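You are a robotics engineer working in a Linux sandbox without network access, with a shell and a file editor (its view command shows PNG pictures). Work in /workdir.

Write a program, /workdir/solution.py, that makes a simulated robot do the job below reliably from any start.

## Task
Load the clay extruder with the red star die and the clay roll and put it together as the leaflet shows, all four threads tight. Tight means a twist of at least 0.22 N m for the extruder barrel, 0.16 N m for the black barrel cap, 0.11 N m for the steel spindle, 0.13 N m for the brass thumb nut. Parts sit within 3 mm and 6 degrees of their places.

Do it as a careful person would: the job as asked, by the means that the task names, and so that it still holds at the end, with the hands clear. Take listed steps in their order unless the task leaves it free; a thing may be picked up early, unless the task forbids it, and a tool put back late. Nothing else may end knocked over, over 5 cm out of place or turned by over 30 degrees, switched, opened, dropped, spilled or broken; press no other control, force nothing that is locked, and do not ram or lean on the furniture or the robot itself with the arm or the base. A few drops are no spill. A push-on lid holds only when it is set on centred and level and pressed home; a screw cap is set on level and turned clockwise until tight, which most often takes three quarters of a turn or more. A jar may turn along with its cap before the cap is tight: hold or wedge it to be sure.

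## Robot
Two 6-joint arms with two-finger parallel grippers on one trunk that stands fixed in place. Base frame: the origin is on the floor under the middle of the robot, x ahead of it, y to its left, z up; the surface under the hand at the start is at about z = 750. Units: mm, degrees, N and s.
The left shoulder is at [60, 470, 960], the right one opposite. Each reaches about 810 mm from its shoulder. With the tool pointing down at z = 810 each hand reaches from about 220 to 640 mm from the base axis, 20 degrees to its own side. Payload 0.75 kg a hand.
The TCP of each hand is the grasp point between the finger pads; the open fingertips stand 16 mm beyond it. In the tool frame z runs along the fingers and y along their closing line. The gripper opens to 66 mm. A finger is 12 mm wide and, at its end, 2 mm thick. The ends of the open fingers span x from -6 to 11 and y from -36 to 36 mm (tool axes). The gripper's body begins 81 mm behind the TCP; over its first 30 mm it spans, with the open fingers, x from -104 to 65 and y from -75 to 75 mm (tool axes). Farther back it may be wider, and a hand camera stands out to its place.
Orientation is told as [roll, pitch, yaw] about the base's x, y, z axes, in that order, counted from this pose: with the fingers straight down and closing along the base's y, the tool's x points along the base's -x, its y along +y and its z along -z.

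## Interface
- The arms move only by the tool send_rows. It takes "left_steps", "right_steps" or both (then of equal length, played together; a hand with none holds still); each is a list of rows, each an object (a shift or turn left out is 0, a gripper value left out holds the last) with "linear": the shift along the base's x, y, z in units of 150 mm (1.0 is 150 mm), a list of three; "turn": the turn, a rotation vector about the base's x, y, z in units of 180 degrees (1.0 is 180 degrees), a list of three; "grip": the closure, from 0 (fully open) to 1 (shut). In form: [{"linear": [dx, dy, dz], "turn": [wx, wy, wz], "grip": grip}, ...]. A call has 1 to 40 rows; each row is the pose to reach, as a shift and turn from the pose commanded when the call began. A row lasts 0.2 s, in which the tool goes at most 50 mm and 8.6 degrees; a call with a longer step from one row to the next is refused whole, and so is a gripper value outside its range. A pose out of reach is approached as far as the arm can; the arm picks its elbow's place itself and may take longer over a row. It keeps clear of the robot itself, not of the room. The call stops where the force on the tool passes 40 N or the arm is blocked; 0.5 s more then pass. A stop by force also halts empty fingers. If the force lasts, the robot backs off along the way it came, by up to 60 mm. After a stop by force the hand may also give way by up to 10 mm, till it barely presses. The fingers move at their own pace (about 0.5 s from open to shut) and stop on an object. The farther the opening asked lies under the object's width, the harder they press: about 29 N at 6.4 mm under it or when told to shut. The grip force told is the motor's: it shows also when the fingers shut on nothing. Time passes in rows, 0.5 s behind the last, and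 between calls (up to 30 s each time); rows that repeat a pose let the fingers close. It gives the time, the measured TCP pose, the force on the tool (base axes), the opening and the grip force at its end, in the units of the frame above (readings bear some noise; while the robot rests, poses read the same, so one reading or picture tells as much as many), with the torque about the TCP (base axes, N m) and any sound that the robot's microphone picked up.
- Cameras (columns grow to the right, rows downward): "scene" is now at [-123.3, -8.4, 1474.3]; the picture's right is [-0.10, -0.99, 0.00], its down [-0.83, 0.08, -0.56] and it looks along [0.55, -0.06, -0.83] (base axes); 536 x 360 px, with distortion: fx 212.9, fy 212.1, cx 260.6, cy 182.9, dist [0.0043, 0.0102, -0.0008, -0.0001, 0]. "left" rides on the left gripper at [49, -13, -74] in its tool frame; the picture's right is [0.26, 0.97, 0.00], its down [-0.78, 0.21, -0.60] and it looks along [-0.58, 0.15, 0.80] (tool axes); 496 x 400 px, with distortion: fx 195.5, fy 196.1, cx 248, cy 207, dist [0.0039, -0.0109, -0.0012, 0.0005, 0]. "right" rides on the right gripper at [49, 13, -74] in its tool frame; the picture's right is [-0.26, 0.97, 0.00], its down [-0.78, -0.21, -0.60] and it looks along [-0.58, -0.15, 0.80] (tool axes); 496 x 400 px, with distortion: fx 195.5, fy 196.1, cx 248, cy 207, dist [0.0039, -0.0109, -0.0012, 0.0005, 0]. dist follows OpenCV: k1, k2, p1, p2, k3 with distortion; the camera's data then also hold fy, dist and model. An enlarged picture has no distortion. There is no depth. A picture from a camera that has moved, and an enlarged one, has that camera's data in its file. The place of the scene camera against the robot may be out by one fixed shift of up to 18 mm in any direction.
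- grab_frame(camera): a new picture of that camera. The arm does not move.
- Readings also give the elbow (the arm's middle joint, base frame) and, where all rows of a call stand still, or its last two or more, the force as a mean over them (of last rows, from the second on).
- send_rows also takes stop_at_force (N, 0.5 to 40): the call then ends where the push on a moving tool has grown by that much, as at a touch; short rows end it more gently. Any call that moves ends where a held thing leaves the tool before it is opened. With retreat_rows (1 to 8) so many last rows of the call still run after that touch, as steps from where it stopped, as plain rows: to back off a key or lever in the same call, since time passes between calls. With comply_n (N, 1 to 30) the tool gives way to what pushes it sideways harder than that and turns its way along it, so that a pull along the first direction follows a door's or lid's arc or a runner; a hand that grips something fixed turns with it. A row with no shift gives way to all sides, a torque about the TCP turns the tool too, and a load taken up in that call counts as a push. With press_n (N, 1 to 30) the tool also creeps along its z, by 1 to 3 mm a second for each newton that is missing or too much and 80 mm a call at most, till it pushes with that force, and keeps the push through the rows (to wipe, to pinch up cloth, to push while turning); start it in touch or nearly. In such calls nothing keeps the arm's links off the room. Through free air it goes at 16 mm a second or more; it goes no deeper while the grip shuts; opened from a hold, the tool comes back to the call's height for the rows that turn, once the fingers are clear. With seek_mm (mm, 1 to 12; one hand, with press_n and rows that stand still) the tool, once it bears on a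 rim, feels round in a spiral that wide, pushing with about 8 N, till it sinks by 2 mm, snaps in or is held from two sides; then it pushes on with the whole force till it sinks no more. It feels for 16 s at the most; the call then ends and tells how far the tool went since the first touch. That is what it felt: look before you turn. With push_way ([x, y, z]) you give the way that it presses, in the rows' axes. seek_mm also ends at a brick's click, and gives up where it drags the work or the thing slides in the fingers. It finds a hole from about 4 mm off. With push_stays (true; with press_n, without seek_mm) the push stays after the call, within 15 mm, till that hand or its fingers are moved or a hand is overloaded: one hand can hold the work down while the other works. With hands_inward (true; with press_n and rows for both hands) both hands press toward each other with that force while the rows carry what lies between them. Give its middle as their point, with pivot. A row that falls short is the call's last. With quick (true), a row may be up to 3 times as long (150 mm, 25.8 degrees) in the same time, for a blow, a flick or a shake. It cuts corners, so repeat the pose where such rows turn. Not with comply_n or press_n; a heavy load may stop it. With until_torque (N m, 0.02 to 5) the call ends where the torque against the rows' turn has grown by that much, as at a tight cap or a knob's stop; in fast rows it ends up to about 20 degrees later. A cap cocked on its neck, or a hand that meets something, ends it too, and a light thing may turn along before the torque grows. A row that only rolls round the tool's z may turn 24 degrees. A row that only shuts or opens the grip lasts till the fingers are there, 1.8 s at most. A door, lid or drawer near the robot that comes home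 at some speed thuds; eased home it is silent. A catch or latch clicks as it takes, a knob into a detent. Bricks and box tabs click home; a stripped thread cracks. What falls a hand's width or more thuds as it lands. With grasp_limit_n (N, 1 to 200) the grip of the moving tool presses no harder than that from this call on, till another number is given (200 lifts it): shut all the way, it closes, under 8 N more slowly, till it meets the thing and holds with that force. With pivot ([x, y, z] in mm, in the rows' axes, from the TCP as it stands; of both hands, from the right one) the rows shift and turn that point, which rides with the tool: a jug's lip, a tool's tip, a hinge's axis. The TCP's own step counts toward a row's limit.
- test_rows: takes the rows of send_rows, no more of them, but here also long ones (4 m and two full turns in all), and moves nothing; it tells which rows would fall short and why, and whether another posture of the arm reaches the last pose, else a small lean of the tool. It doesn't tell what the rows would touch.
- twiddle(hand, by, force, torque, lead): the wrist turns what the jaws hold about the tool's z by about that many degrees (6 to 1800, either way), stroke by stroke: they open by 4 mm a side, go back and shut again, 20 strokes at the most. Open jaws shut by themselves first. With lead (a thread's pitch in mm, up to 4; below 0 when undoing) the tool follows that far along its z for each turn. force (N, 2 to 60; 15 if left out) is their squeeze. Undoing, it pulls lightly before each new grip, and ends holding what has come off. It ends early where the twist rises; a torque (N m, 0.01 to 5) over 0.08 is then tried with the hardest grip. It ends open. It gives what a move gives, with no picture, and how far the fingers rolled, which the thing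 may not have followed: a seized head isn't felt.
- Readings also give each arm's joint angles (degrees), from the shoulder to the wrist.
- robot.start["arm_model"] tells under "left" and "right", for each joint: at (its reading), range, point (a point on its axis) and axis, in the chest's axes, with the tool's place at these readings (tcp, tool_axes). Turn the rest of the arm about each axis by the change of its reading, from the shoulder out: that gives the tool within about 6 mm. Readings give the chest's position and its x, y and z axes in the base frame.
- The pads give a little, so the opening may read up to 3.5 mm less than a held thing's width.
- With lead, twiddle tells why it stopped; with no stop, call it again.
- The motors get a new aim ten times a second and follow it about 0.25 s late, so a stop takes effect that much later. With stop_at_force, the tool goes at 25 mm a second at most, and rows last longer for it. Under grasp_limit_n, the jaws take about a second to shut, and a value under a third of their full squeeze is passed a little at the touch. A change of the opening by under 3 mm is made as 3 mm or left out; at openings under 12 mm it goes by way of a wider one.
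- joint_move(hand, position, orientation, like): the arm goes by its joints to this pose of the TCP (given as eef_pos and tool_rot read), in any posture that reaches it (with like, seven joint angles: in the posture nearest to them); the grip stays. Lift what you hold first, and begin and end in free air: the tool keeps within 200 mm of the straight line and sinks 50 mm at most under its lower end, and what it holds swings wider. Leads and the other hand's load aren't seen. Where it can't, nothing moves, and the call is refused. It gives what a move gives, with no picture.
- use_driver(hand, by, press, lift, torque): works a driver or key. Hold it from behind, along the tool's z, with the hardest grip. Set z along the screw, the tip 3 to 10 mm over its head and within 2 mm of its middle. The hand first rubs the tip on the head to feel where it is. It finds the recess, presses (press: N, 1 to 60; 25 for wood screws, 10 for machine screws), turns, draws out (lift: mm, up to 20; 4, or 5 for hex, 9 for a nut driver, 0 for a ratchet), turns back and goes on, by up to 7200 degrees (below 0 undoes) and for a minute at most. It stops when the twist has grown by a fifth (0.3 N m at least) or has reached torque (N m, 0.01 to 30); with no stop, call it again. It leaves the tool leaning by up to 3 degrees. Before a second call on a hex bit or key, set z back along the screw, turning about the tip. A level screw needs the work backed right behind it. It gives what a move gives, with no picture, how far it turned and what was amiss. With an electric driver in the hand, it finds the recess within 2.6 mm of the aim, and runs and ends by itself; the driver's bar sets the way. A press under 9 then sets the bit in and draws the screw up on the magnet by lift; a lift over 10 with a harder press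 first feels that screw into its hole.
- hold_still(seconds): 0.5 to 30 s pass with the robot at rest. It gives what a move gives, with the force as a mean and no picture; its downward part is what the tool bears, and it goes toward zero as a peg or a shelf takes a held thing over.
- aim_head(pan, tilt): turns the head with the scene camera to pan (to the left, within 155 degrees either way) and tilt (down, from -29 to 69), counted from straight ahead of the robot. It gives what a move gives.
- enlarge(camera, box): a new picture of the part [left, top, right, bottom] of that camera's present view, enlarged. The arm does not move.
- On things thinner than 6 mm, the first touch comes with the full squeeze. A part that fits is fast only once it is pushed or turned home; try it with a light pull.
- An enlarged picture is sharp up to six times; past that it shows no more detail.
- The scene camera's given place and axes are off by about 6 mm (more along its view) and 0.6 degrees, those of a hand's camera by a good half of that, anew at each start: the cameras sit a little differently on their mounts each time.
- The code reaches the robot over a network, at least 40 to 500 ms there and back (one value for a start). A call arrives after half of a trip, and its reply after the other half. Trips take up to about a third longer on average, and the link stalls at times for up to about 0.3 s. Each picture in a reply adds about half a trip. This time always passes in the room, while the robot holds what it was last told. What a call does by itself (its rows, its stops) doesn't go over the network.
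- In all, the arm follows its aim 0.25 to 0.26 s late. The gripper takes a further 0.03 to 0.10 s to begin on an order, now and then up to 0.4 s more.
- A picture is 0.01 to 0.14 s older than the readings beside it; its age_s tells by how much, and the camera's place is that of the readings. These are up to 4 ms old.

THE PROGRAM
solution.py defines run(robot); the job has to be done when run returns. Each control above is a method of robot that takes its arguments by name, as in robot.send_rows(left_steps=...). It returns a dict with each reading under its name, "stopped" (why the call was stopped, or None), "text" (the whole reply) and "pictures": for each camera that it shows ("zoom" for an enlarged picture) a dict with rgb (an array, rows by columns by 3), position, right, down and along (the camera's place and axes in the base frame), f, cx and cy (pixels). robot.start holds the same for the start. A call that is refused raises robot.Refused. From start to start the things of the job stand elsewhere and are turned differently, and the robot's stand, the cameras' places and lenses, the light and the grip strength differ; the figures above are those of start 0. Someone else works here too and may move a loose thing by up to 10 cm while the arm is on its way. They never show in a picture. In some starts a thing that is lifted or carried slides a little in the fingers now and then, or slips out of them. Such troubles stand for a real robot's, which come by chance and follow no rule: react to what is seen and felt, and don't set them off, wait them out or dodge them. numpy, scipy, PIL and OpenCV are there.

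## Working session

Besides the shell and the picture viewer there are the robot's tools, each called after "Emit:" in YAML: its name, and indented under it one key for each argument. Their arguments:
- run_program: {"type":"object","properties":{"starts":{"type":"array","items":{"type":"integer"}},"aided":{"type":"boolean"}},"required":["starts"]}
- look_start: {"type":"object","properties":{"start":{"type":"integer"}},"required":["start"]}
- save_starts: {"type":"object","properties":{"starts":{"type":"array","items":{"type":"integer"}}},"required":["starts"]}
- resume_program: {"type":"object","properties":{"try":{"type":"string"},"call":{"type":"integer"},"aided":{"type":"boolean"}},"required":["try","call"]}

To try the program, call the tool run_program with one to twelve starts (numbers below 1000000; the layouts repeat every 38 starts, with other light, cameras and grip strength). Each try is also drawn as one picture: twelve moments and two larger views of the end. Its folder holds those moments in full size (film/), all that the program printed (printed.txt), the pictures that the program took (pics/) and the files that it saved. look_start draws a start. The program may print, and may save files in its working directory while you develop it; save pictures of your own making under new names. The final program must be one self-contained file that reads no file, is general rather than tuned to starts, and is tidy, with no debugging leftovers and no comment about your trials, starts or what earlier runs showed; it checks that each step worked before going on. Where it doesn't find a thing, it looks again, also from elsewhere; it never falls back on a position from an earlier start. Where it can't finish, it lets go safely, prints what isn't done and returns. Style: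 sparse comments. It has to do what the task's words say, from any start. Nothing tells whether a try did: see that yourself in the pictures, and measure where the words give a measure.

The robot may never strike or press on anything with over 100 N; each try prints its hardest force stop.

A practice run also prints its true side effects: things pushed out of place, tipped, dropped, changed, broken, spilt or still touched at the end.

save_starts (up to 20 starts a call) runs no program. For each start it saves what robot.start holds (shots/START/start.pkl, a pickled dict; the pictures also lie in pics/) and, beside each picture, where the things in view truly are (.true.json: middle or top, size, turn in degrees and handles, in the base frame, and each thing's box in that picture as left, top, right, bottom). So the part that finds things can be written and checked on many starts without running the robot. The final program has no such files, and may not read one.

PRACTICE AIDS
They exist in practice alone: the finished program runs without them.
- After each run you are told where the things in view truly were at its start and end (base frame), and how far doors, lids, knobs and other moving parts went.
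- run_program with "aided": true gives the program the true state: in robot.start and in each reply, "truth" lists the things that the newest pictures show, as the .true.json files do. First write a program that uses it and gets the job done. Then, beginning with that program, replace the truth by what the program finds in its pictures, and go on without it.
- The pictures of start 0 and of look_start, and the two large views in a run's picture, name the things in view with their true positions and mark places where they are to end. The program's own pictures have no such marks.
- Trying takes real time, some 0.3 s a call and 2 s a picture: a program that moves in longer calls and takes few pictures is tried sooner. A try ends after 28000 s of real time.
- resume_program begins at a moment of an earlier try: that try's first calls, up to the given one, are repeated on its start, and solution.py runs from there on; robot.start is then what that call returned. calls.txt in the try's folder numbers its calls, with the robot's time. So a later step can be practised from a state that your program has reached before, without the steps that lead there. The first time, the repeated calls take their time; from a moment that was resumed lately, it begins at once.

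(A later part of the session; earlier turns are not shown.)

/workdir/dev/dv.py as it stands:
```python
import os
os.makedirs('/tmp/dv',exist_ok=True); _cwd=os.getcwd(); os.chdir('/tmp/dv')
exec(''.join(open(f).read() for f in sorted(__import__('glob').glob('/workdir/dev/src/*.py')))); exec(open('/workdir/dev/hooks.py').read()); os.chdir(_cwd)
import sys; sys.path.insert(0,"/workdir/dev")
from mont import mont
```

```bash
cd /workdir/dev; cat src/80_job.py; cat hooks.py dev.py t15.py build.py
```

```text
# ---------------------------------------------------------------- the job

class Step:
    """Heights are those of the part's foot over the stand's: where it enters, is let go and ends."""

    def __init__(self, kind, host, focus, entry, rest, seat, turns=0, torque=0.0, twists=()):
        self.kind, self.host, self.focus = kind, host, block_corners(*focus)
        self.entry, self.rest, self.seat = entry, rest, seat
        self.turns, self.torque, self.twists = turns, torque, twists
        self.period = 90 if kind is HANDLE else kind.period


LEANS = (0, -15, 15, -28, -40, -52, -62, -75, -90)
STEPS = [Step(DIE, STAND, (-22, 22, -22, 22, 0, 19), 74, 66, 66),
         Step(BARREL, DIE, (-20, 20, -20, 20, 65, 93), 84, 68, 62.2, 3, 0.22, grips(52, 13, 7, LEANS)),
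         Step(CLAY, BARREL, (-15, 15, -15, 15, 50, 57), 154, 115, 84),
         Step(PISTON, BARREL, (-15, 15, -15, 15, 10, 25), 154, 141.5, 140),
         Step(CAP, BARREL, (-25, 25, -25, 25, 18, 41), 154, 149, 143, 3, 0.16, grips(48, 18, 9, LEANS)),
         Step(SPINDLE, CAP, (-16, 16, -16, 16, 36, 73), 183, 170.6, 164.6, 4, 0.11, grips(30, 43, 6, LEANS)),
         Step(HANDLE, SPINDLE, (-56, 56, -12, 12, 0, 13), 236.5, 213.5, 213.5),
         Step(NUT, SPINDLE, (-14, 14, -14, 14, 0, 14), 236.5, 231, 225, 6, 0.13, grips(27, 7.5, 5, LEANS)),
         Step(SLIDE, STAND, (-56, 56, -28, 28, 0, 17), 21, 12, 12)]
FOCUS = {STAND: block_corners(-35, 35, -30, 30, 55, 76), **{step.kind: step.focus for step in STEPS}}
RAILS = block_corners(-62, 62, -62, 62, 0, 22)
SLIDE_END = pose((0, -12, 0), (0, 0, 90))


def groping(count, height):
    """Moves (x, y, z, twist) for a part caught at that height: a hop to the next spot of a spiral, and a rub there."""
    x, y = 1.05 * np.sqrt(count - 1) * np.array([np.cos(2.4 * count), np.sin(2.4 * count)])
    hop = [(x, y, height + z, 0) for z in (4, 4, 2, 0, -2)] if count > 1 else []
    turns = np.linspace(0, 2 * np.pi, 17)[1:]
    sway = 2.5 * np.sqrt(np.abs(np.sin(turns / 2)))
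    return hop + [(x + r * np.cos(1.5 * a), y + r * np.sin(1.5 * a), max(height - 4.5, -4), min(3 + count, 6) * np.sin(2 * a))
                  for r, a in zip(sway, turns)]


class Job(Hands):
    def __init__(self, robot):
        super().__init__(robot)
        self.square = self.to_turn = 0.0
        self.free_torques, self.tried = [], []

    def goal(self, kind, height):
        return self.room.places[STAND] @ shift(z=height) @ (SLIDE_END if kind is SLIDE else spin(2, self.square))

    def turned(self, tools, angle):
        centre = self.room.places[STAND][:3, 3]
        return pose(centre) @ spin(2, angle) @ pose(-centre) @ tools

    # ------------------------------------------------------------ planning

    def placings(self, arm, grip, step):
        """How the arm can bring a part in this grip to its place, or None."""
        solids = self.room.obstacles(arm, [step.kind], parked=True)
        places = self.goal(step.kind, step.rest) @ spin(2, np.arange(0, 360, step.period or 6))
        tools = places @ grip.tool
        if step.kind is SLIDE:
            ways = ((-82, 28), (-82, 8), (-40, 8), (0, 0)), ((-100, 26), (-100, 14), (-50, 14), (0, 0))
            paths = np.array([[place @ shift(x, 0, z) @ grip.tool for x, z in way] for place, way in zip(places, ways)])
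            return self.stance(arm, grip, np.concatenate([paths, raised_by(tools, 8, 30)[:, None]], 1), solids, (0, 5))
        paths = np.stack([shift(z=step.entry - step.rest + 18) @ tools, tools, raised_by(tools, 20, 40)], 1)
        twisting = awkwardness(arm.postures(self.turned(tools, -45))).min(-1) if step.turns else 0.0
        return self.stance(arm, grip, paths, solids, 0.5 * np.minimum(twisting, 4))

    def ways_to_pick(self, place, choices):
        """(cost, stance) for each of the choices (cost, arm, grip) that can take a thing there, best first."""
        ways = [(cost, self.pickings(arm, grip, place)) for cost, arm, grip in choices]
        return sorted([(cost + stance.cost, stance) for cost, stance in ways if stance], key=first)

    def plan(self, step):
        """How to take the part, and where to put it down first if it cannot go straight to its place."""
        kind, place = step.kind, self.room.places[step.kind]
        anyhow = [(grip.cost + self.tried.count((arm, grip)), arm, grip) for arm in self.arms for grip in kind.grips]
        placings = [(cost, self.placings(arm, grip, step)) for cost, arm, grip in anyhow]
        finals = sorted([(cost + 2 * s.cost, s.arm, s.grip) for cost, s in placings if s], key=first)
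        if not finals:
            raise Trouble(f"neither hand can put the {kind.name} in its place")
        best = min([(cost, stance, None) for cost, stance in self.ways_to_pick(place, finals)],
                   key=first, default=(np.inf, None, None))
        firsts = self.ways_to_pick(place, anyhow)[:8] if best[0] > finals[0][0] + 9 else []
        for extra, between in self.restings(kind) if firsts else ():
            downs = self.ways_to_pick(between, [(cost + extra + 4, s.arm, s.grip) for cost, s in firsts])
            if downs and downs[0][0] + finals[0][0] + 1 < best[0]:
                cost, down = downs[0]
                nexts = self.ways_to_pick(between, finals[:6])
                cost += nexts[0][0] if nexts else 60
                if cost < best[0]:
                    best = (cost, next(s for _, s in firsts if (s.arm, s.grip) == (down.arm, down.grip)), down)
        if best[1] is None:
            raise Trouble(f"neither hand can take the {kind.name}")
        note("plan", kind, best[0], finals[0][0], best[1].arm.name, best[1].grip.pitch, best[1].grip.tool[:3, 3], best[2] and best[2].tools[-1][:3, 3])
        return best[1:]

    def strokes(self, step):
        """The arm and grip with the longest easy stroke: a stance whose poses run clockwise."""
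        best = None
        for arm, grip in itertools.product(self.arms, step.twists):
            solids = self.room.obstacles(arm, [step.kind], parked=True)
            tools = self.goal(step.kind, step.seat) @ spin(2, -np.arange(0, 360, 5)) @ grip.tool
            high = shift(z=step.rest - step.seat) @ tools
            for q, upper, away in zip(*(arm.postures(T).swapaxes(0, 1) for T in (tools, high, raised_by(high, 20, 40)))):
                cost = np.maximum.reduce([awkwardness(q), awkwardness(upper), awkwardness(away)])
                cost[~(np.abs(np.roll(q, -1, 0) - q).max(1) < 14)] = np.inf
                good = np.isfinite(cost)
                if good.any():
                    cost[good] += np.where(self.room.arm_gaps(arm, q[good], grip.opening, solids) > 0.5, 0, np.inf)
                for count in (25, 19, 15, 11, 8, 6):
                    runs = (np.arange(72)[:, None] + np.arange(count)) % 72
                    total = cost[runs].max(1) + grip.cost / 2 + 45 / count + self.tried.count((arm, grip))
                    if total.min() < (np.inf if best is None else best.cost):
                        run = runs[total.argmin()]
                        best = Stance(arm, grip, total.min(), tools[run], q[run])
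        if best is None:
            raise Trouble(f"neither hand can turn the {step.kind.name}")
        note("strokes", best.arm.name, best.grip.pitch, best.cost, 5 * len(best.tools) - 5, best.joints[0], best.joints[-1])
        return best

    # ------------------------------------------------------------ looking at the assembly

    def find_axis(self, arm, kind, near):
        """Looks at a part of the assembly and moves the whole to where that is seen."""
        self.viewpoint(arm, kind, FOCUS[kind], near)
        place, middle = self.room.places[kind], FOCUS[kind].mean(0)
        support, seen = self.look(arm, kind, [place], 7, (0.2, 0.2, 2, 4, 4, 0.5), FOCUS[kind])
        if support < 0.42:
            raise Trouble(f"the {kind.name} is not where it should be")
        self.move_assembly(shift(*(carry(seen, middle) - carry(place, middle))[:2]))

    def find_rails(self, arm, near):
        self.viewpoint(arm, STAND, RAILS, near)
        stand = self.room.places[STAND]
        guesses = [stand @ spin(2, yaw) for yaw in (0, -2, 2, -4, 4)]
        support, seen = self.look(arm, STAND, guesses, 7, (0.2, 0.2, 3, 4, 4, 0.5), RAILS)
        if support < 0.4:
            raise Trouble("the stand's rails are not to be seen")
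        self.move_assembly(seen @ inv(stand))

    def find_square(self, arm):
        place = self.room.places[SQUARE] = self.room.places.pop(SPINDLE)
        guesses = [place @ spin(2, wrap(yaw, 90)) for yaw in range(0, 90, 5)]
        try:
            support, seen = self.look(arm, SQUARE, guesses, 2, (0.2, 0.2, 8, 1, 1, 1))
        finally:
            self.room.places[SPINDLE] = self.room.places.pop(SQUARE)
        if support > 0.42:
            self.square += wrap(heading((inv(self.goal(SPINDLE, 0)) @ seen)[:3, 0]), 90)
            self.room.places[SPINDLE] = seen

    def clay_shows(self):
        """Whether the scene camera sees the clay's colour down the barrel."""
        for arm in self.arms:
            self.park(arm)
        mouth = carry(self.room.places[BARREL], plane_grid((10, 10), 1.0, 92.0))
        view = self.head.close_up(mouth.reshape(-1, 3))
        _, red, yellow = tones(view.sample(view.project(mouth)))
        note("clay", np.mean((red > 0.25) & (red > yellow)))
        return np.mean((red > 0.25) & (red > yellow)) > 0.12

    def check_not_fallen(self, kind):
        """Searches the board for a part that should be in its place; one found there is loose again."""
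        score, place = self.survey().find(kind)
        note("fallen?", kind, score)
        if score > 0.6:
            self.built.remove(kind)
            self.room.places[kind] = place
            raise Trouble(f"the {kind.name} did not stay in its place")

    def inspect(self, arm, step):
        """Checks that a part just let go is in its place."""
        kind, place = step.kind, self.room.places[step.kind]
        guesses = [place @ spin(2, yaw) for yaw in ((0, -3, 3, -6, 6, -9, 9) if kind.period else (0,))]
        spread = (1, 1, 3, 3, 3, 0.8)
        support, seen = (float(self.clay_shows()), place) if kind is CLAY else self.look(arm, kind, guesses, 6, spread, step.focus)
        if kind is not CLAY and (support < 0.6 or kind.period):
            if kind is SLIDE:
                self.find_rails(arm, arm.joints)
            else:
                self.find_axis(arm, CAP if kind is HANDLE else step.host, arm.joints)
            guesses = self.room.places[kind] @ inv(place) @ guesses
            support, seen = self.look(arm, kind, list(guesses), 6, spread, step.focus)
        off = (inv(self.room.places[kind]) @ seen)[:3, 3]
        note("inspect", support, off, truth(self, kind))
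        if kind is HANDLE and (support < 0.6 or norm(off) > 3):
            support, seen = max((support - 0.1 * norm(off), seen), self.look(arm, kind, list(guesses @ shift(z=10)), 2, spread), key=first)
            off = (inv(self.room.places[kind]) @ seen)[:3, 3]
            note("perched?", support, off)
        if support > 0.6 and (kind is HANDLE and off[2] > 7 or kind is SLIDE and norm(off) > 2.4):
            self.built.remove(kind)
            self.room.places[kind], self.perched = seen, kind
            raise Trouble(f"the {kind.name} is not seated")
        if support < 0.45:
            self.check_not_fallen(kind)
            print(f"The {kind.name} was put in, but cannot be made out in its place, nor anywhere else.")

    # ------------------------------------------------------------ putting in

    def fetch(self, step):
        """Takes the part in a grip in which it can go in, by way of the board if need be; gives the arm."""
        for _ in range(4):
            self.survey()
            if step.kind not in self.room.places:
                self.seek(step.kind)
            taking, down = self.plan(step)
            self.tried.append((taking.arm, taking.grip))
            if down is None and step.kind is SLIDE:
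                self.find_rails(taking.arm, self.placings(taking.arm, taking.grip, step).joints[0])
            self.pick(taking)
            if down is None:
                return taking.arm
            self.put_down(down)
        raise Trouble(f"no good grip on the {step.kind.name} was found")

    def bring(self, arm, step):
        """Takes the held part to just before its place; gives the tool's poses on the way in."""
        stance = self.placings(arm, arm.held, step)
        if stance is None:
            raise Trouble(f"the {step.kind.name} cannot be put in place as it is held")
        note("placing", stance.cost, stance.joints[1])
        way = inv(self.goal(step.kind, 0)) @ stance.tools @ inv(arm.held.tool)
        if step.kind is not SLIDE:
            self.find_axis(arm, step.host, stance.joints[0])
        if step.kind is HANDLE:
            self.find_square(arm)
        self.go(arm, arm.posture_near(self.goal(step.kind, 0) @ way[0] @ arm.held.tool, stance.joints[0]))
        self.check_hold(arm)
        return self.goal(step.kind, 0) @ way[:-1] @ arm.held.tool

    def insert(self, arm, tool, depth):
        """Lowers the held part by `depth` to the tool's pose and works it in where it catches; gives that pose as felt."""
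        foot = inv(arm.held.tool)[:3, 3]

        def off():
            return carry(arm.tool, foot) - carry(tool, foot)

        for above, stride in ((8, 6), (4, 3)):
            if off()[2] > depth + above + 1:
                arm.line(nudged(tool, (0, 0, depth + above)), stride)
        arm.settle(nudged(tool, (0, 0, depth + 2.5)), 0.9, foot)
        note("over", off(), turn_between(tool, arm.tool))
        catches, lowest = 0, off()[2]
        while lowest > 1.2 and catches < (2 if lowest < 2.5 else 4 if lowest < 4 else 16):
            if catches:
                moves = groping(catches, lowest)
            else:
                moves = [(0, 0, z, 0) for z in np.linspace(lowest, max(lowest - 7, -3), 4)[1:]]
            poses = [nudged(tool, move[:3], move[3] * UP, carry(tool, foot)) for move in moves]
            arm.follow([arm.line_path(T, arm.joints, 99)[-1] for T in poses])
            note("down", catches, off(), turn_between(tool, arm.tool), arm.reading("force"))
            if off()[2] > max(lowest - 1.5, 1.2):
                catches += 1
                continue
            lowest = off()[2]
            if catches:
                tool = nudged(tool, off() * [0.8, 0.8, 0], turn_between(tool, arm.tool) * UP, carry(tool, foot))
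            catches = 0
        return tool

    def push_slide(self, arm, way):
        """Takes the slide in just over the rails, sets it down short of the stop and pushes it home."""
        onward = self.room.places[STAND][:3, 1]
        short, lift = nudged(way[-1], -3.5 * onward), way[1][2, 3] - way[-1][2, 3]
        arm.line(way[1], 6)
        arm.settle(way[1], 1.5, inv(arm.held.tool)[:3, 3], 0.5)
        arm.line(way[2], 8)
        arm.settle(way[2], 2.0, inv(arm.held.tool)[:3, 3], 0.5)
        arm.line(nudged(short, (0, 0, lift)), 8)
        tool = self.insert(arm, short, lift - 3.5)
        aside = np.cross(onward, UP)
        wiggle = [nudged(tool, 7.5 * share * onward + 2 * np.sin(4 * np.pi * share) * aside - 2 * UP)
                  for share in np.linspace(0, 1, 17)[1:]]
        arm.follow([arm.line_path(T, arm.joints, 99)[-1] for T in wiggle + wiggle[-1:]])
        note("slide", (inv(self.room.places[STAND]) @ arm.carried)[:3, 3], arm.reading("force"))
        return way[-1]

    def put_in(self, arm, step):
        kind = step.kind
        for _ in range(3):
            way = self.bring(arm, step)
            tool = self.push_slide(arm, way) if kind is SLIDE else self.insert(arm, way[-1], step.entry - step.rest)
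            goal = tool @ inv(arm.held.tool)
            arm.relax()
            self.measure_hold(arm)
            off = inv(goal) @ arm.carried
            note("rest", off[:3, 3], angle_between(off[:3, 2], UP), truth(self, kind))
            if (off[2, 3] < np.clip(0.4 * (step.entry - step.rest), 3.5, 6) and angle_between(off[:3, 2], UP) < 11
                    and arm.held.fits(arm.width)):
                break
            for T in way[-2::-1]:
                arm.line(T, 8)
        else:
            raise Trouble(f"the {kind.name} does not go in")
        width, arm.held = arm.width + 9 if kind is PISTON else arm.held.opening, None
        self.room.places[kind] = goal @ shift(z=0 if step.turns else step.seat - step.rest)
        self.built.append(kind)
        if step.turns:
            self.start_thread(arm, step)
        self.let_go(arm, width)
        self.inspect(arm, step)

    # ------------------------------------------------------------ screwing

    def swing_path(self, arm, q, tool, start, end):
        """Postures for the tool turned about the assembly's axis, as far as the arm can follow."""
        path = []
        for T in self.turned(tool, np.linspace(start, end, int(abs(end - start) / 7.6) + 2)[1:]):
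            last, q = q, arm.posture_near(T, q)
            if not (np.isfinite(awkwardness(q)) and np.abs(q - last).max() < 30):
                break
            path.append(q)
        return path or [arm.joints]

    def start_thread(self, arm, step):
        """Turns the part a little in the grip that brought it, as far as there is room."""
        before = arm.tool
        path = [arm.joints] + self.swing_path(arm, arm.joints, shift(z=-2) @ before, 0, -75)
        gaps = self.room.arm_gaps(arm, path, arm.width + 16, self.room.obstacles(arm, self.built))
        arm.follow(path[:np.r_[gaps < min(gaps[0] - 1, 4), True].argmax()])
        self.to_turn, self.free_torques = 360 * step.turns + turn_between(before, arm.tool)[2], []

    def thread_height(self, step):
        return step.seat + (step.rest - step.seat) * max(self.to_turn, 0) / (360 * step.turns)

    def screw(self, step):
        """Long strokes while the thread is known to run free, then short steps till the twist is felt."""
        kind, stance = step.kind, self.strokes(step)
        arm, grip, span = stance.arm, stance.grip, 5.0 * (len(stance.tools) - 1)
        self.tried.append((arm, grip))
        self.make_way(arm)
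        arm.grip(grip.opening)
        start = inv(self.goal(kind, step.seat)) @ stance.tools[0]
        self.room.places[kind] = self.goal(kind, self.thread_height(step))
        self.find_axis(arm, kind, stance.joints[0])
        tool = self.room.places[kind] @ start
        self.go(arm, arm.line_path(raised_by(tool, 20, 40), stance.joints[0], 99)[-1])
        arm.line(raised_by(tool, 3, 3), 8)
        arm.settle(tool, 2.0, upright=0.6)
        angle, lift, felt = 0.0, 0.0, [0.0, 0.0]
        while self.to_turn > -25 or not self.tight(step, felt):
            if self.to_turn < -500:
                self.to_turn = 0.0
                raise Trouble(f"the {kind.name} does not get tight")
            turn = min(self.to_turn - 20, span) if self.to_turn > 40 and felt[-1] < step.torque else 10.0
            path = []
            if angle == 0 or angle + turn > span:
                tool = self.goal(kind, self.thread_height(step) + lift) @ start
                path = self.swing_path(arm, arm.joints, tool, -angle, 0)
                path, angle = [grip.opening] + path + path[-1:] + [0], 0.0
            turning = self.swing_path(arm, path[-2] if path else arm.joints, shift(z=-1.5) @ tool, -angle, -angle - turn)
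            arm.follow(path + turning + 2 * turning[-1:])
            if not grip.fits(arm.width):
                raise Trouble(f"the {kind.name} is not between the fingers")
            angle, self.to_turn = angle + turn, self.to_turn - turn
            if path:
                lift = np.clip(lift - 0.4 * (arm.tool - self.goal(kind, self.thread_height(step)) @ start)[2, 3], -5, 5)
            torque = arm.reading("ft_torque")[2]
            felt.append(torque - np.median(self.free_torques) if len(self.free_torques) > 2 else 0.0)
            if felt[-1] < 0.4 * step.torque + 0.03:
                self.free_torques.append(torque)
            note("stroke", self.to_turn, arm.width, torque, felt[-1], (arm.tool - self.turned(self.goal(kind, self.thread_height(step)) @ start, -angle))[:3, 3], truth(self, kind, arm.name) if self.to_turn < 25 else "")
        arm.grip(grip.opening)
        self.let_go(arm, grip.opening)
        self.to_turn, self.room.places[kind] = 0.0, self.goal(kind, step.seat)
        if kind is SPINDLE:
            self.find_axis(arm, kind, arm.joints)
            self.find_square(arm)

    @staticmethod
    def tight(step, felt):
        """Whether the last torques, less the arm's own friction, show a tight thread."""
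        needed = step.torque
        return (felt[-1] > 2 * needed + 0.08 or (min(felt[-2:]) > 0.7 * needed and max(felt[-2:]) > 1.2 * needed + 0.05)
                or (len(felt) > 12 and np.mean(felt[-10:]) > 0.6 * needed and max(felt[-10:]) > needed + 0.03))

    def finish(self, step):
        """Does a step, anew after each mishap."""
        def attempt(again):
            if again:
                self.free_hands()
            if step.kind in self.built:
                self.check_not_fallen(step.kind)
            else:
                self.put_in(self.fetch(step), step)
            if step.turns:
                self.screw(step)

        self.tried = []
        retrying(attempt, range(9))


def run(robot):
    job, to_do = Job(robot), list(STEPS)
    try:
        job.get_ready()
        while to_do:
            job.finish(to_do[0])
            del to_do[0]
        print("The extruder is loaded and put together.")
    except Trouble as trouble:
        print(f"Stopped, because {trouble}. Not done: {', '.join(step.kind.name for step in to_do)}.")
    if job.room is not None:
        with contextlib.suppress(Trouble):
            retrying(lambda _: job.free_hands(), range(3))
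import pickle, time, os
np.set_printoptions(precision=2,suppress=True,linewidth=200)
_LOG=open('log.txt','w')
def log(*a):
    print(*[round(x,2) if isinstance(x,float) else x for x in a],file=_LOG,flush=True)
_call=Link.call
def _c(self,name,**k):
    self.count=getattr(self,'count',0)+1
    r=_call(self,name,**k)
    if 'truth' in r:
        self.truth=getattr(self,'truth',{t['name']:t for t in self.robot.start.get('truth',[])}); self.truth.update({t['name']:t for t in r['truth']})
    if r.get('stopped') or name in('twiddle',): log('   #',self.count,name,'stopped:',r.get('stopped'))
    extra=[l for l in r['text'].split('\n') if not l.startswith(('left_','right_','chest','head','time_s','taken')) and 'times;' not in l and 'stops so far' not in l and not l.startswith('stopped') and 'joints allow' not in l]
    if extra: log('   #',self.count,name,extra)
    return r
Link.call=_c
def _gs(self):
    d=dict(self.__dict__); d.pop('robot'); d['state']={k:v for k,v in d['state'].items() if k!='pictures'}; return d
Link.__getstate__=_gs
class _P(pickle.Pickler):
    def persistent_id(self,o):
        if isinstance(o,(Kind,Solid)): return next((n for n,v in globals().items() if v is o and n.isupper()),None)
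        return o.__name__ if isinstance(o,type) and globals().get(o.__name__) is o else None
    def reducer_override(self,o):
        t=type(o)
        if not isinstance(o,(type,tuple)) and globals().get(t.__name__) is t and t.__module__==__name__:
            st=o.__getstate__(); return (object.__new__,(t,),st)
        return NotImplemented
def dump(o,n):
    with open(n,'wb') as f: _P(f).dump(o)
def load(n):
    u=type('U',(pickle.Unpickler,),{'persistent_load':lambda s,i:globals()[i]})(open(n,'rb')); return u.load()
def resume(robot,f):
    st=load(f); link=st[0]; link.robot=robot; link.state.update(robot.start); link.count=getattr(link,'count',0)
    return st
def truth_pose(link,board,name):
    b=link.truth['extruder ware board']; t=link.truth[name]
    W=board.frame@inv(pose([b['centre'][0],b['centre'][1],760],(0,0,b['yaw']+90)))
    return W@pose(t['centre'],(0,0,t['yaw']))
def overlay(view,items,scale=1,screens=()):
    im=cv2.resize(view.rgb,None,fx=scale,fy=scale,interpolation=cv2.INTER_CUBIC)
    for k,(shape,T) in enumerate(items):
        uv=drawn(shape,T,view,screens)[1]
        for p in (uv+.5)*scale-.5: cv2.circle(im,(int(p[0]*16),int(p[1]*16)),18,[(0,255,255),(255,0,255),(0,255,0)][k%3],-1,cv2.LINE_AA,4)
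    return im
NAMES={STAND:'extruder stand',DIE:'red star die',BARREL:'extruder barrel',CLAY:'red clay roll',PISTON:'brass piston',CAP:'black barrel cap',SPINDLE:'steel spindle',HANDLE:'orange handle bar',NUT:'brass thumb nut',SLIDE:'white catch slide',BLUE_DIE:'blue round die',YELLOW_DIE:'yellow square die'}
JOB=[None]; PICS=[0]; _SV=[]
def true_place(link,board,kind):
    t=link.truth[NAMES[kind]]; T=truth_pose(link,board,NAMES[kind])
    if kind is SLIDE: T=T@spin(2,90)
    tilt=t.get('tilt',0)
    if tilt>60: T=T@spin(1,-tilt if kind is SPINDLE else tilt)
    return T@pose(-kind.shape.middle)
def truth(h,kind,cam='scene'):
    if not h.link.robot.start.get('truth'): return ''
    h.link.truth.pop(NAMES[kind],None); h.link.shoot(cam); t=h.link.truth.get(NAMES[kind]); s=h.link.truth['extruder stand']
    return 'unseen' if t is None else f"T({t['centre'][0]-s['centre'][0]:.0f},{t['centre'][1]-s['centre'][1]:.0f}) z{t['foot_top_z'][0]-760:.0f}-{t['foot_top_z'][1]-760:.0f} yaw{t['yaw']:.0f} tilt{t['tilt']}"
def note(*a):
    h=JOB[0]
    if a[0]=='survey':
        k,sc,T=a[1:]; d=''
        if T is not None and NAMES[k] in getattr(h.link,'truth',{}):
            e=norm((carry(T,k.shape.middle)-carry(true_place(h.link,h.board,k),k.shape.middle))); d=f'[{e:.0f}]' if e>4 else ''
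        _SV.append(f"{k.name.split()[-1][:3]}{sc:.2f}{d}"); return
    if _SV: log('survey',*_SV); _SV.clear()
    log(f"{getattr(h.link,'count',0)}|{h.link.state['time_s']:.0f}" if h else '',*[x.name if isinstance(x,Kind) else x for x in a])
def snap(view,items,tag,screens=()):
    cv2.imwrite(f'v{PICS[0]:03d}_{tag}.jpg',overlay(view,items,screens=screens)[...,::-1]); PICS[0]+=1
_look=Hands.look
def _l(self,arm,kind,guesses,*a,**k):
    sh=arm.close_up; got=[]
    arm.close_up=lambda *p,**q:(got.append(sh(*p,**q)),got[-1])[1]
    try: s,T=_look(self,arm,kind,guesses,*a,**k)
    finally: del arm.close_up
    note('look',f'v{PICS[0]}',kind,round(s,2),turn_between(guesses[0],T).round(1),(carry(T,kind.shape.middle)-carry(guesses[0],kind.shape.middle)).round(1))
    if got and got[0] is not None:
        sc=self.screens(arm,[kind]); snap(got[0],[(kind.shape,T)],kind.name.split()[-1],sc)
        v=copy.copy(got[0]); [v.__dict__.pop(n,None) for n in ('shading','fields')]; dump((v,sc,kind,guesses,a,k,s,T),f'v{PICS[0]-1:03d}.pkl')
    return s,T
Hands.look=_l
_Sinit=Survey.__init__
def _si(self,room,view,wood):
    _Sinit(self,room,view,wood); cv2.imwrite(f'v{PICS[0]:03d}_survey.jpg',view.rgb[...,::-1]); dump((copy.copy(view).__dict__.__class__({k:v for k,v in view.__dict__.items() if k not in('shading','fields')}),wood,room.frame,list(room.fixed),dict(room.places),list(JOB[0].built) if JOB[0] else [],getattr(JOB[0].link,'truth',None) if JOB[0] else None),f's{PICS[0]:03d}.pkl'); PICS[0]+=1
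Survey.__init__=_si
def save(h,name): dump((h.link,h),name+'.pkl'); note('SAVED',name)
def cont(robot,f):
    h=resume(robot,'/workdir/runs/'+f+'.pkl')[1]; JOB[0]=h; return h
import traceback
_note=note
def note(*a):
    if a[0]=='TROUBLE': a=a+('/'.join(f"{f.name}" for f in traceback.extract_tb(a[1].__traceback__)[2:]),type(a[1]).__name__)
    _note(*a)
_init,_finish,_ready=Job.__init__,Job.finish,Job.get_ready
def _i(self,robot): JOB[0]=self; _init(self,robot)
def _f(self,step): _finish(self,step); save(self,step.kind.name.split()[-1])
def _g(self): _ready(self); save(self,'start')
Job.__init__,Job.finish,Job.get_ready=_i,_f,_g
_run=run
def run(robot):
    _run(robot); h=JOB[0]; note('END',*[truth(h,s.kind) for s in STEPS])
import sys,glob,os,re
d=os.path.dirname(os.path.abspath(__file__))
src=''.join(open(f).read() for f in sorted(glob.glob(d+'/src/*.py')))
if sys.argv[1:]==['--final']:
    src=re.sub(r'(?m)^ *note\(.*\n','',src); assert 'note(' not in src and 'truth' not in src
else:
    src+=''.join('\n'+open(d+'/'+f).read() for f in sys.argv[1:])
compile(src,'solution.py','exec')
open(d+'/../solution.py','w').write(src)
```

```bash
cd /workdir/dev; for f in lk.py rl.py sq.py bench.py last.sh pic.sh par.sh ed.py; do echo "=== $f"; cat $f; done; wc -l ksim.py; ls /workdir/runs | tail -30
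```

```text
=== lk.py
exec(open('/workdir/dev/dv.py').read()); exec(open('/workdir/dev/dev.py').read())
import glob,collections
def dumps(pat='034_*',kind=None):
    for f in sorted(glob.glob(f'/workdir/runs/{pat}/v*.pkl')):
        if kind is None or glob.glob(f[:-4]+'_'+kind+'.jpg'): yield f
def short(f): p=f.split('/'); return p[-2].replace('_start','s')+'v'+p[-1][1:4]
def mode(d):
    a,k=d[4],d[5]
    if k.get('in_hand'): return 'hand'
    if len(a)>2: return 'axis' if a[1][0]==0.2 else 'insp'
    return 'sight' if a[0]==12 else 'other'
def show(items,cols=5,scale=0.6,out='/tmp/m1.png'):
    """items: (view,[(shape,T)],screens,label)"""
    ims=[]
    for v,it,sc,label in items:
        im=overlay(v,it,screens=sc)[...,::-1].copy()
        im=cv2.resize(im,(int(496*scale),int(400*scale)),interpolation=cv2.INTER_AREA)
        cv2.putText(im,label,(3,13),0,0.42,(0,0,0),3); cv2.putText(im,label,(3,13),0,0.42,(255,255,255),1); ims.append(im)
    while len(ims)%cols: ims.append(0*ims[0])
    cv2.imwrite(out,np.vstack([np.hstack(ims[i:i+cols]) for i in range(0,len(ims),cols)]))
SQUARE_NEW=SQUARE
=== rl.py
exec(open('/workdir/dev/lk.py').read())
def relook(d,guesses=None,span=None):
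    v,sc,kind,g,a,k,s,T=d; guesses=g if guesses is None else guesses
    span=span or a[0]; spread=a[1]; shape=kind.shape
    across,axes=(v.pose[:3,2],sc[0][1][:3,:3]) if k.get('in_hand') else (UP,np.eye(3))
    sc=[(FINGERS[i],X) if i<2 else (s_,X) for i,(s_,X) in enumerate(sc)]
    found=[T for _,T in search(shape,guesses,v,sc,span,0.6,across=across)[:4]]
    def merit(fit):
        moved=norm(carry(fit[1],shape.middle)-carry(guesses[0],shape.middle))
        return fit[0]-min(0.008*(moved+norm(turn_between(guesses[0],fit[1]))),0.1)
    return max([fit_shape(shape,T,v,sc,spread,(2.5,1.5,0.8,0.45),axes) for T in found+guesses[:1]],key=merit)
if __name__=='__main__':
    R=[]
    for f in list(dumps(sys.argv[1]))[int(sys.argv[2])::2]:
        d=load(f)
        if not isinstance(d[2],Kind) or len(d[3])==18 and d[2].name=='spindle' or mode(d)=='other': continue
        s,T=relook(d); m=d[2].shape.middle
        R.append((f,d[2].name,mode(d),d[6],s,norm(carry(T,m)-carry(d[7],m)),angle_between(T[:3,2],d[7][:3,2]),T))
    pickle.dump(R,open(f'/tmp/rl{sys.argv[2]}.pkl','wb'))
=== sq.py
exec(open('/workdir/dev/lk.py').read())
import re
D=[]
for f in dumps('034_*',kind='spindle'):
    d=load(f)
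    if len(d[3])!=18: continue
    v,sc=d[:2]; sc=[(FINGERS[i],X) if i<2 else (s_,X) for i,(s_,X) in enumerate(sc)]
    run=f.split('/')[-2]; end=open(f'/workdir/runs/{run}/log.txt').read().strip().split('\n')[-1]
    ts=re.findall(r'unseen|T\(.*?tilt\d+',end); yaw=float(re.search(r'yaw(-?\d+)',ts[5])[1])
    yaw+={'034_start0':10,'034_start4':7}.get(run,0)
    s0,place=fit_shape(SPINDLE.shape,d[3][0],v,sc,(.2,.2,.2,1,1,1),(1.5,.8,.45))
    D.append((f,v,sc,place,yaw))
def make(q,z1,t,z2,z0=49):
    c,e=tapered_square((q,z0),(q,z1),(t,z2)); return detail(Solid([c,drum_corners(2.9,59,72)]),Shape([],[(-5,5,-5,5,49,61)],e,rims=False))
if sys.argv[1]=='fit':
    p=dict(q=5,z1=58,t=3,z2=61)
    def score(p):
        sh=make(**p); return np.mean([fit_shape(sh,P@spin(2,y-heading(P[:3,0])),v,sc,(.1,.1,2,.5,.5,.5),(1,.5,.25))[0] for f,v,sc,P,y in D])
    for steps in ((-1,-.5,.5,1),(-.4,-.2,.2,.4),(-.2,-.1,.1,.2)):
        for k in p:
            p[k]=round(p[k]+max([(score({**p,k:p[k]+s}),s) for s in (0,)+steps])[1],2)
        print(p,score(p))
else:
  E=[]
  for f,v,sc,P,y in D:
    fits=[fit_shape(SQUARE,P@spin(2,a),v,sc,eval(sys.argv[2]),eval(sys.argv[3])) for a in range(0,90,6)]
    e=np.array([wrap(heading(T[:3,0])-y,90) for s,T in fits]); S=np.array([s for s,T in fits]); b=S.argmax()
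    far=np.abs(wrap(e-e[b],90))>12
    if S[b]>0: E.append((e[b],S[b],S[far].max()))
  E=np.array(E); print(E[:,0].round(0)); print('std',E[:,0].std().round(2),'S',np.percentile(E[:,1],[0,10,50]).round(2),'margin',np.percentile(E[:,1]-E[:,2],[0,10,50]).round(2))
=== bench.py
exec(open('/workdir/dev/dv.py').read()); exec(open('/workdir/dev/dev.py').read())
import glob,json
note=lambda *a:None
def cases(which='*'):
    """(name, view, wood, room, built, true places)"""
    for f in sorted(glob.glob('/workdir/runs/012_start*/tiles.pkl')):
        name=f.split('/')[3]
        if which not in('*','first') and which not in name: continue
        s=int(f.split('start')[1].split('/')[0]); st=load(f); link=st[0]; board=[x for x in st if isinstance(x,Board)][0]
        for g in glob.glob(f'/workdir/shots/{s}/pics/*.true.json'):
            T=json.load(open(g))
            for t in (T if isinstance(T,list) else T['things']): link.truth.setdefault(t['name'],t)
        view=top_view(board.tiles,board.frame)
        yield name,view,np.median(view.rgb[250:550,300:1060][woody(view.rgb[250:550,300:1060])],0),Room(board.frame,()),[],{k:true_place(link,board,k) for k in NAMES if NAMES[k] in link.truth}
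    for f in sorted(glob.glob('/workdir/runs/0[3-9]*/s0*.pkl')+glob.glob('/workdir/runs/[1-9]*/s0*.pkl')):
        name=f[14:-4]
        if which=='first' and not name.endswith('s000') or which not in('*','first') and which not in name: continue
        try: d,wood,frame,fixed,places,built,truth_=load(f)
        except Exception as e: continue
        view=object.__new__(View); view.__dict__.update(d); room=Room(frame,()); room.fixed=[x for x in fixed if x[0].radius<400 or x[0] is LEAFLET]; room.places=places
        link=type('L',(),{'truth':truth_}); board=type('B',(),{'frame':frame})
        if truth_: yield name,view,wood,room,built,{k:true_place(link,board,k) for k in NAMES if NAMES[k] in truth_}
def run_case(view,wood,room,built,true):
    sv=Survey(room,view,wood); out={}
    if not built:
        sv.find_leaflet(); sc,T=sv.find(STAND)[:2]; out[STAND]=(sc,T); sv.explain(STAND.shape,T)
    for k in built: sv.explain(k.shape,room.places[k])
    room.places={}
    scores={}
    global note
    note=lambda tag,k,sc,T:scores.__setitem__(k,sc)
    for k,T in sv.find_all([k for k in LOOSE if k not in built],0.3).items(): out[k]=(scores[k],T)
    return sv,out
if __name__=='__main__':
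  for n,(name,view,wood,room,built,true) in enumerate(cases(sys.argv[1])):
    if len(sys.argv)>2 and n%2!=int(sys.argv[2]): continue
    t0=time.time(); sv,out=run_case(view,wood,room,built,true); o=[]
    for k in [STAND]*(not built)+[k for k in LOOSE if k not in built]:
        nm=k.name.split()[-1][:3] if 'die' not in k.name else k.name[:3]
        if k not in out: o.append(nm+'MISS'); continue
        sc,T=out[k]; e=norm(carry(T,k.shape.middle)-carry(true[k],k.shape.middle)) if k in true else 0
        if e>4 or sc<0.7: o.append(f"{nm}{sc:.2f}"+(f"[{e:.0f}]" if e>4 else ''))
    print(name,*o,f"{time.time()-t0:.0f}s",flush=True)
=== last.sh
#!/bin/bash
# last.sh RUN [grep pattern] ; A,B = call range
cd /workdir/runs; d=$1; awk -F'|' -v a=${A:-0} -v b=${B:-99999} '{ if ($1 ~ /^[0-9]+$/) c=$1+0; if (c>=a && c<=b) print }' $d/log.txt | grep -E "${2:-.}" | grep -vE "${X:-settle|cal (left|right)|lift|shut|SAVED}" | sed 's/ \+/ /g; s/\[ /[/g; s/ \]/]/g; s/\(\.[0-9]\)[0-9]\([] ]\)/\1\2/g' | cut -c1-${W:-150} | tail -n +${F:-1} | head -${N:-100}
=== pic.sh
#!/bin/bash
# pic.sh RUNPREFIX n1 n2 ...
cd /workdir/runs; d=$(ls -d $1* | tail -1); shift; f=""; for n in "$@"; do f="$f $(ls $d/v$(printf %03d $n)_*.jpg)"; done; python3 ../dev/mont.py ${C:-3} ${S:-0.8} $f
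=== par.sh
#!/bin/bash
export OMP_NUM_THREADS=1 OPENBLAS_NUM_THREADS=1
(python3 $1 "$2" 0 > /tmp/b0.txt 2>&1 &  python3 $1 "$2" 1 > /tmp/b1.txt 2>&1; wait); cat /tmp/b0.txt /tmp/b1.txt | sort -n
=== ed.py
def edit(p,*pairs):
    p='/workdir/dev/src/'+p; s=open(p).read()
    for a,b in pairs:
        if isinstance(a,tuple):
            i=s.index(a[0]); j=s.index(a[1],i) if a[1] else len(s); s=s[:i]+b+s[j:]
        else:
            assert s.count(a)==1,(p,a,s.count(a)); s=s.replace(a,b)
    open(p,'w').write(s)
94 ksim.py
027_start6
028_start3
028_start6
029_start6
030_start6
031_start11
031_start2
031_start6
032_start1
032_start2
032_start6
032_start8
033_start0
033_start1
033_start11
033_start2
033_start6
033_start8
034_start0
034_start1
034_start11
034_start12
034_start16
034_start2
034_start3
034_start4
034_start5
034_start6
034_start7
034_start8
```

```bash
cd /workdir/dev; cat ksim.py
```

```text
"""Kinematic dry run of the whole job with ideal arms and eyes."""
exec(open('/workdir/dev/sim.py').read().split("if __name__")[0])
OUT=[]; VERB=os.environ.get('V')
def note(*a):
    if VERB and a[0].strip() not in('settle','down','stroke','over'): print('   ',*[x.name if isinstance(x,Kind) else x for x in a])
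    if a[0]=='TROUBLE':
        import traceback; OUT.append('!'+str(a[1])+'@'+'/'.join(f.name for f in traceback.extract_tb(a[1].__traceback__)[2:-1]))
    if a[0]=='plan': OUT.append(f"{a[1].name.split()[-1][:3]}:{a[4][0]}{a[5]}"+(f"x{a[6][0]:.0f}" if abs(a[6][0])>12 else '')+f"({a[2]:.0f})"+('>' if a[7] is not None else ''))
    if a[0]=='strokes': OUT.append(f"S{a[1][0]}{a[2]}/{a[4]}")
def truth(*a): return ''
H=[None]
Arm.told_joints=lambda s:s._q
Arm.width=property(lambda s:s._w)

Arm.rest=lambda s,seconds=0:None
Arm.strain=lambda s:np.zeros(6)
Arm.settle=lambda s,T,*a,**k:s.follow(s.line_path(T,s.joints,99))
def _chk(s,q,what):
    h=H[0]; g=h.room.arm_gaps(s,q,s.width,h.room.obstacles(s),s.load() if what=='swing' else None).min()
    if g<-4: OUT.append(f"<{what}{g:.0f}@{sys._getframe(3).f_code.co_name}>")
def _follow(s,path,**k):
    qs=[]
    for q in path:
        if np.isscalar(q):
            s._w=q if q else H[0].expect-1
        else:
            if np.abs(q-s._q).max()>45: OUT.append(f"<jump{np.abs(q-s._q).max():.0f}@{sys._getframe(1).f_code.co_name}/{sys._getframe(2).f_code.co_name}>")
            if not within_limits(q,0): OUT.append(f"<limit@{sys._getframe(1).f_code.co_name}/{sys._getframe(2).f_code.co_name}>")
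            s._q=np.array(q); qs.append(q)
    if qs and s._w>H[0].expect+3: _chk(s,np.array(qs),'follow')
def _swing(s,q):
    _chk(s,np.linspace(s._q,q,30),'swing'); s._q=np.array(q); H[0].swings+=1
Arm.follow=_follow; Arm.swing=_swing
def _look(self,arm,kind,guesses,span,spread,focus=None,in_hand=False):
    lens=copy.copy(arm.lens); lens.pose=arm.camera_now(); T=guesses[0]
    e=kind.shape.outline(carry(inv(T),lens.eye))[:,:3]
    if focus is not None: e=e[((e>=focus.min(0))&(e<=focus.max(0))).all(1)]
    share=in_sight(lens,carry(T,e),self.screens(arm,[kind])).mean() if len(e) else 0
    if share<0.3 and not(kind is PISTON and in_hand): OUT.append(f"<see {kind.name.split()[-1]} {share:.2f}@{sys._getframe(1).f_code.co_name}{sys._getframe(1).f_lineno%100}>")
    rival=sys._getframe(1).f_code.co_name=='sight' and kind is not sys._getframe(1).f_locals['kind']
    return (0.9 if share>0.1 and not rival else 0.0),T
Hands.look=_look
def _seek(self,kind): raise Trouble('lost')
Hands.seek=_seek
def _survey(self,tiles=None):
    for a in self.arms: self.park(a)
    return type('S',(),{'find':lambda s,k:(0,None)})()
Hands.survey=_survey
Job.clay_shows=lambda s:True
Job.tight=staticmethod(lambda *a:True)
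_pick=Hands.pick
def _p(self,st): self.expect=st.grip.width; _pick(self,st)
Hands.pick=_p
_strokes=Job.strokes
def _s(self,step):
    st=_strokes(self,step); self.expect=st.grip.width; return st
Job.strokes=_s
def scramble(h,seed):
    r=np.random.default_rng(seed); old=h.board.frame
    F=pose((r.choice([440,440,490,490,540]) -r.uniform(0,12),r.choice([-70,-20,30,80,130]),760))
    h.board.frame=F; places=h.room.places; h.room=Room(F,h.arms); h.room.fixed.append((LEAFLET,F@shift(205,0,-10)))
    for k in (BLUE_DIE,YELLOW_DIE): h.room.places[k]=F@inv(old)@places[k]
    for k,T in places.items():
        if k in h.room.places: continue
        for n in range(999):
            if k is STAND: P=F@pose((r.uniform(-20,80),r.uniform(-320,320),0),(0,0,r.uniform(0,360)))
            else:
                m=carry(T,k.shape.middle); P=F@pose((r.uniform(-150,150),r.uniform(-360,360),0),(0,0,r.uniform(0,360)))@k.rests[0]
                if n==0 and abs(carry(inv(old),m)[0])<150: P=F@inv(old)@T
            if Room.gaps(carry(P,np.r_[k.shape.skin,k.shape.corners])[None],0.0,h.room.fixed+h.room.things())[0]>12: break
        h.room.places[k]=P
def dry(s):
    h=fake(s%20) if s<20 else None
    if h is None:
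        h=fake(s%20); scramble(h,s)
    H[0]=h; h.swings=0; h.expect=0; OUT.clear(); t0=time.time()
    for a in h.arms: a._q,a._w=a.home,66.
    h.square=float(np.random.default_rng(s).uniform(-45,45))
    S=h.room.places[STAND]; head=f"{s} ({S[0,3]:.0f},{S[1,3]:.0f},y{heading(S[:3,0]):.0f})"
    for step in STEPS:
        try: h.finish(step)
        except Trouble as e:
            OUT.append('FAIL'); h.room.places[step.kind]=h.goal(step.kind,step.seat)
            for a in h.arms: a._q,a._w,a.held=a.home,66.,None
    try: h.free_hands()
    except Trouble as e: OUT.append('END!'+str(e))
    o=[k+('' if n==1 else f'*{n}') for k,n in ((k,len(list(g))) for k,g in itertools.groupby(OUT))]
    if os.environ.get('Q'): o=[x for n,x in enumerate(o) if x[0] in'<!FE' or o[min(n+1,len(o)-1)][0] in'<!F']
    print(head,*o,f"sw{h.swings} {time.time()-t0:.0f}s",flush=True)
if __name__=='__main__':
    L=eval(sys.argv[1]); L=[L] if isinstance(L,int) else list(L)
    for n,s in enumerate(L):
        if len(sys.argv)>2 and n%2!=int(sys.argv[2]): continue
        dry(s)
```

```bash
cd /workdir/dev; time ./par.sh bench.py first 2>&1 | cut -c1-160
```

```text
012_start0 5s
012_start1 5s
012_start11 8s
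012_start13 4s
012_start16 5s
012_start18 sta0.67 pis0.64[11] 9s
012_start2 sli0.67 5s
012_start3 cap0.50 7s
012_start4 bar0.59 nut0.87[323] pis0.71[320] 9s
012_start7 7s
012_start8 5s
012_start9 bar0.63 8s
030_start6/s000 3s
031_start11/s000 5s
031_start2/s000 sli0.69 6s
031_start6/s000 3s
032_start1/s000 4s
032_start2/s000 4s
032_start6/s000 3s
032_start8/s000 6s
033_start0/s000 5s
033_start1/s000 5s
033_start11/s000 7s
033_start2/s000 sli0.70 3s
033_start6/s000 3s
033_start8/s000 sli0.68 4s
034_start0/s000 5s
034_start1/s000 3s
034_start11/s000 7s
034_start12/s000 bar0.57 bar0.66 5s
034_start16/s000 nut0.78[338] pis0.84[343] 8s
034_start2/s000 sli0.69 4s
034_start3/s000 cap0.51 5s
034_start4/s000 bar0.61 6s
034_start5/s000 3s
034_start6/s000 4s
034_start7/s000 7s
034_start8/s000 4s
real	1m54.144s
user	3m39.557s
sys	0m1.193s
```

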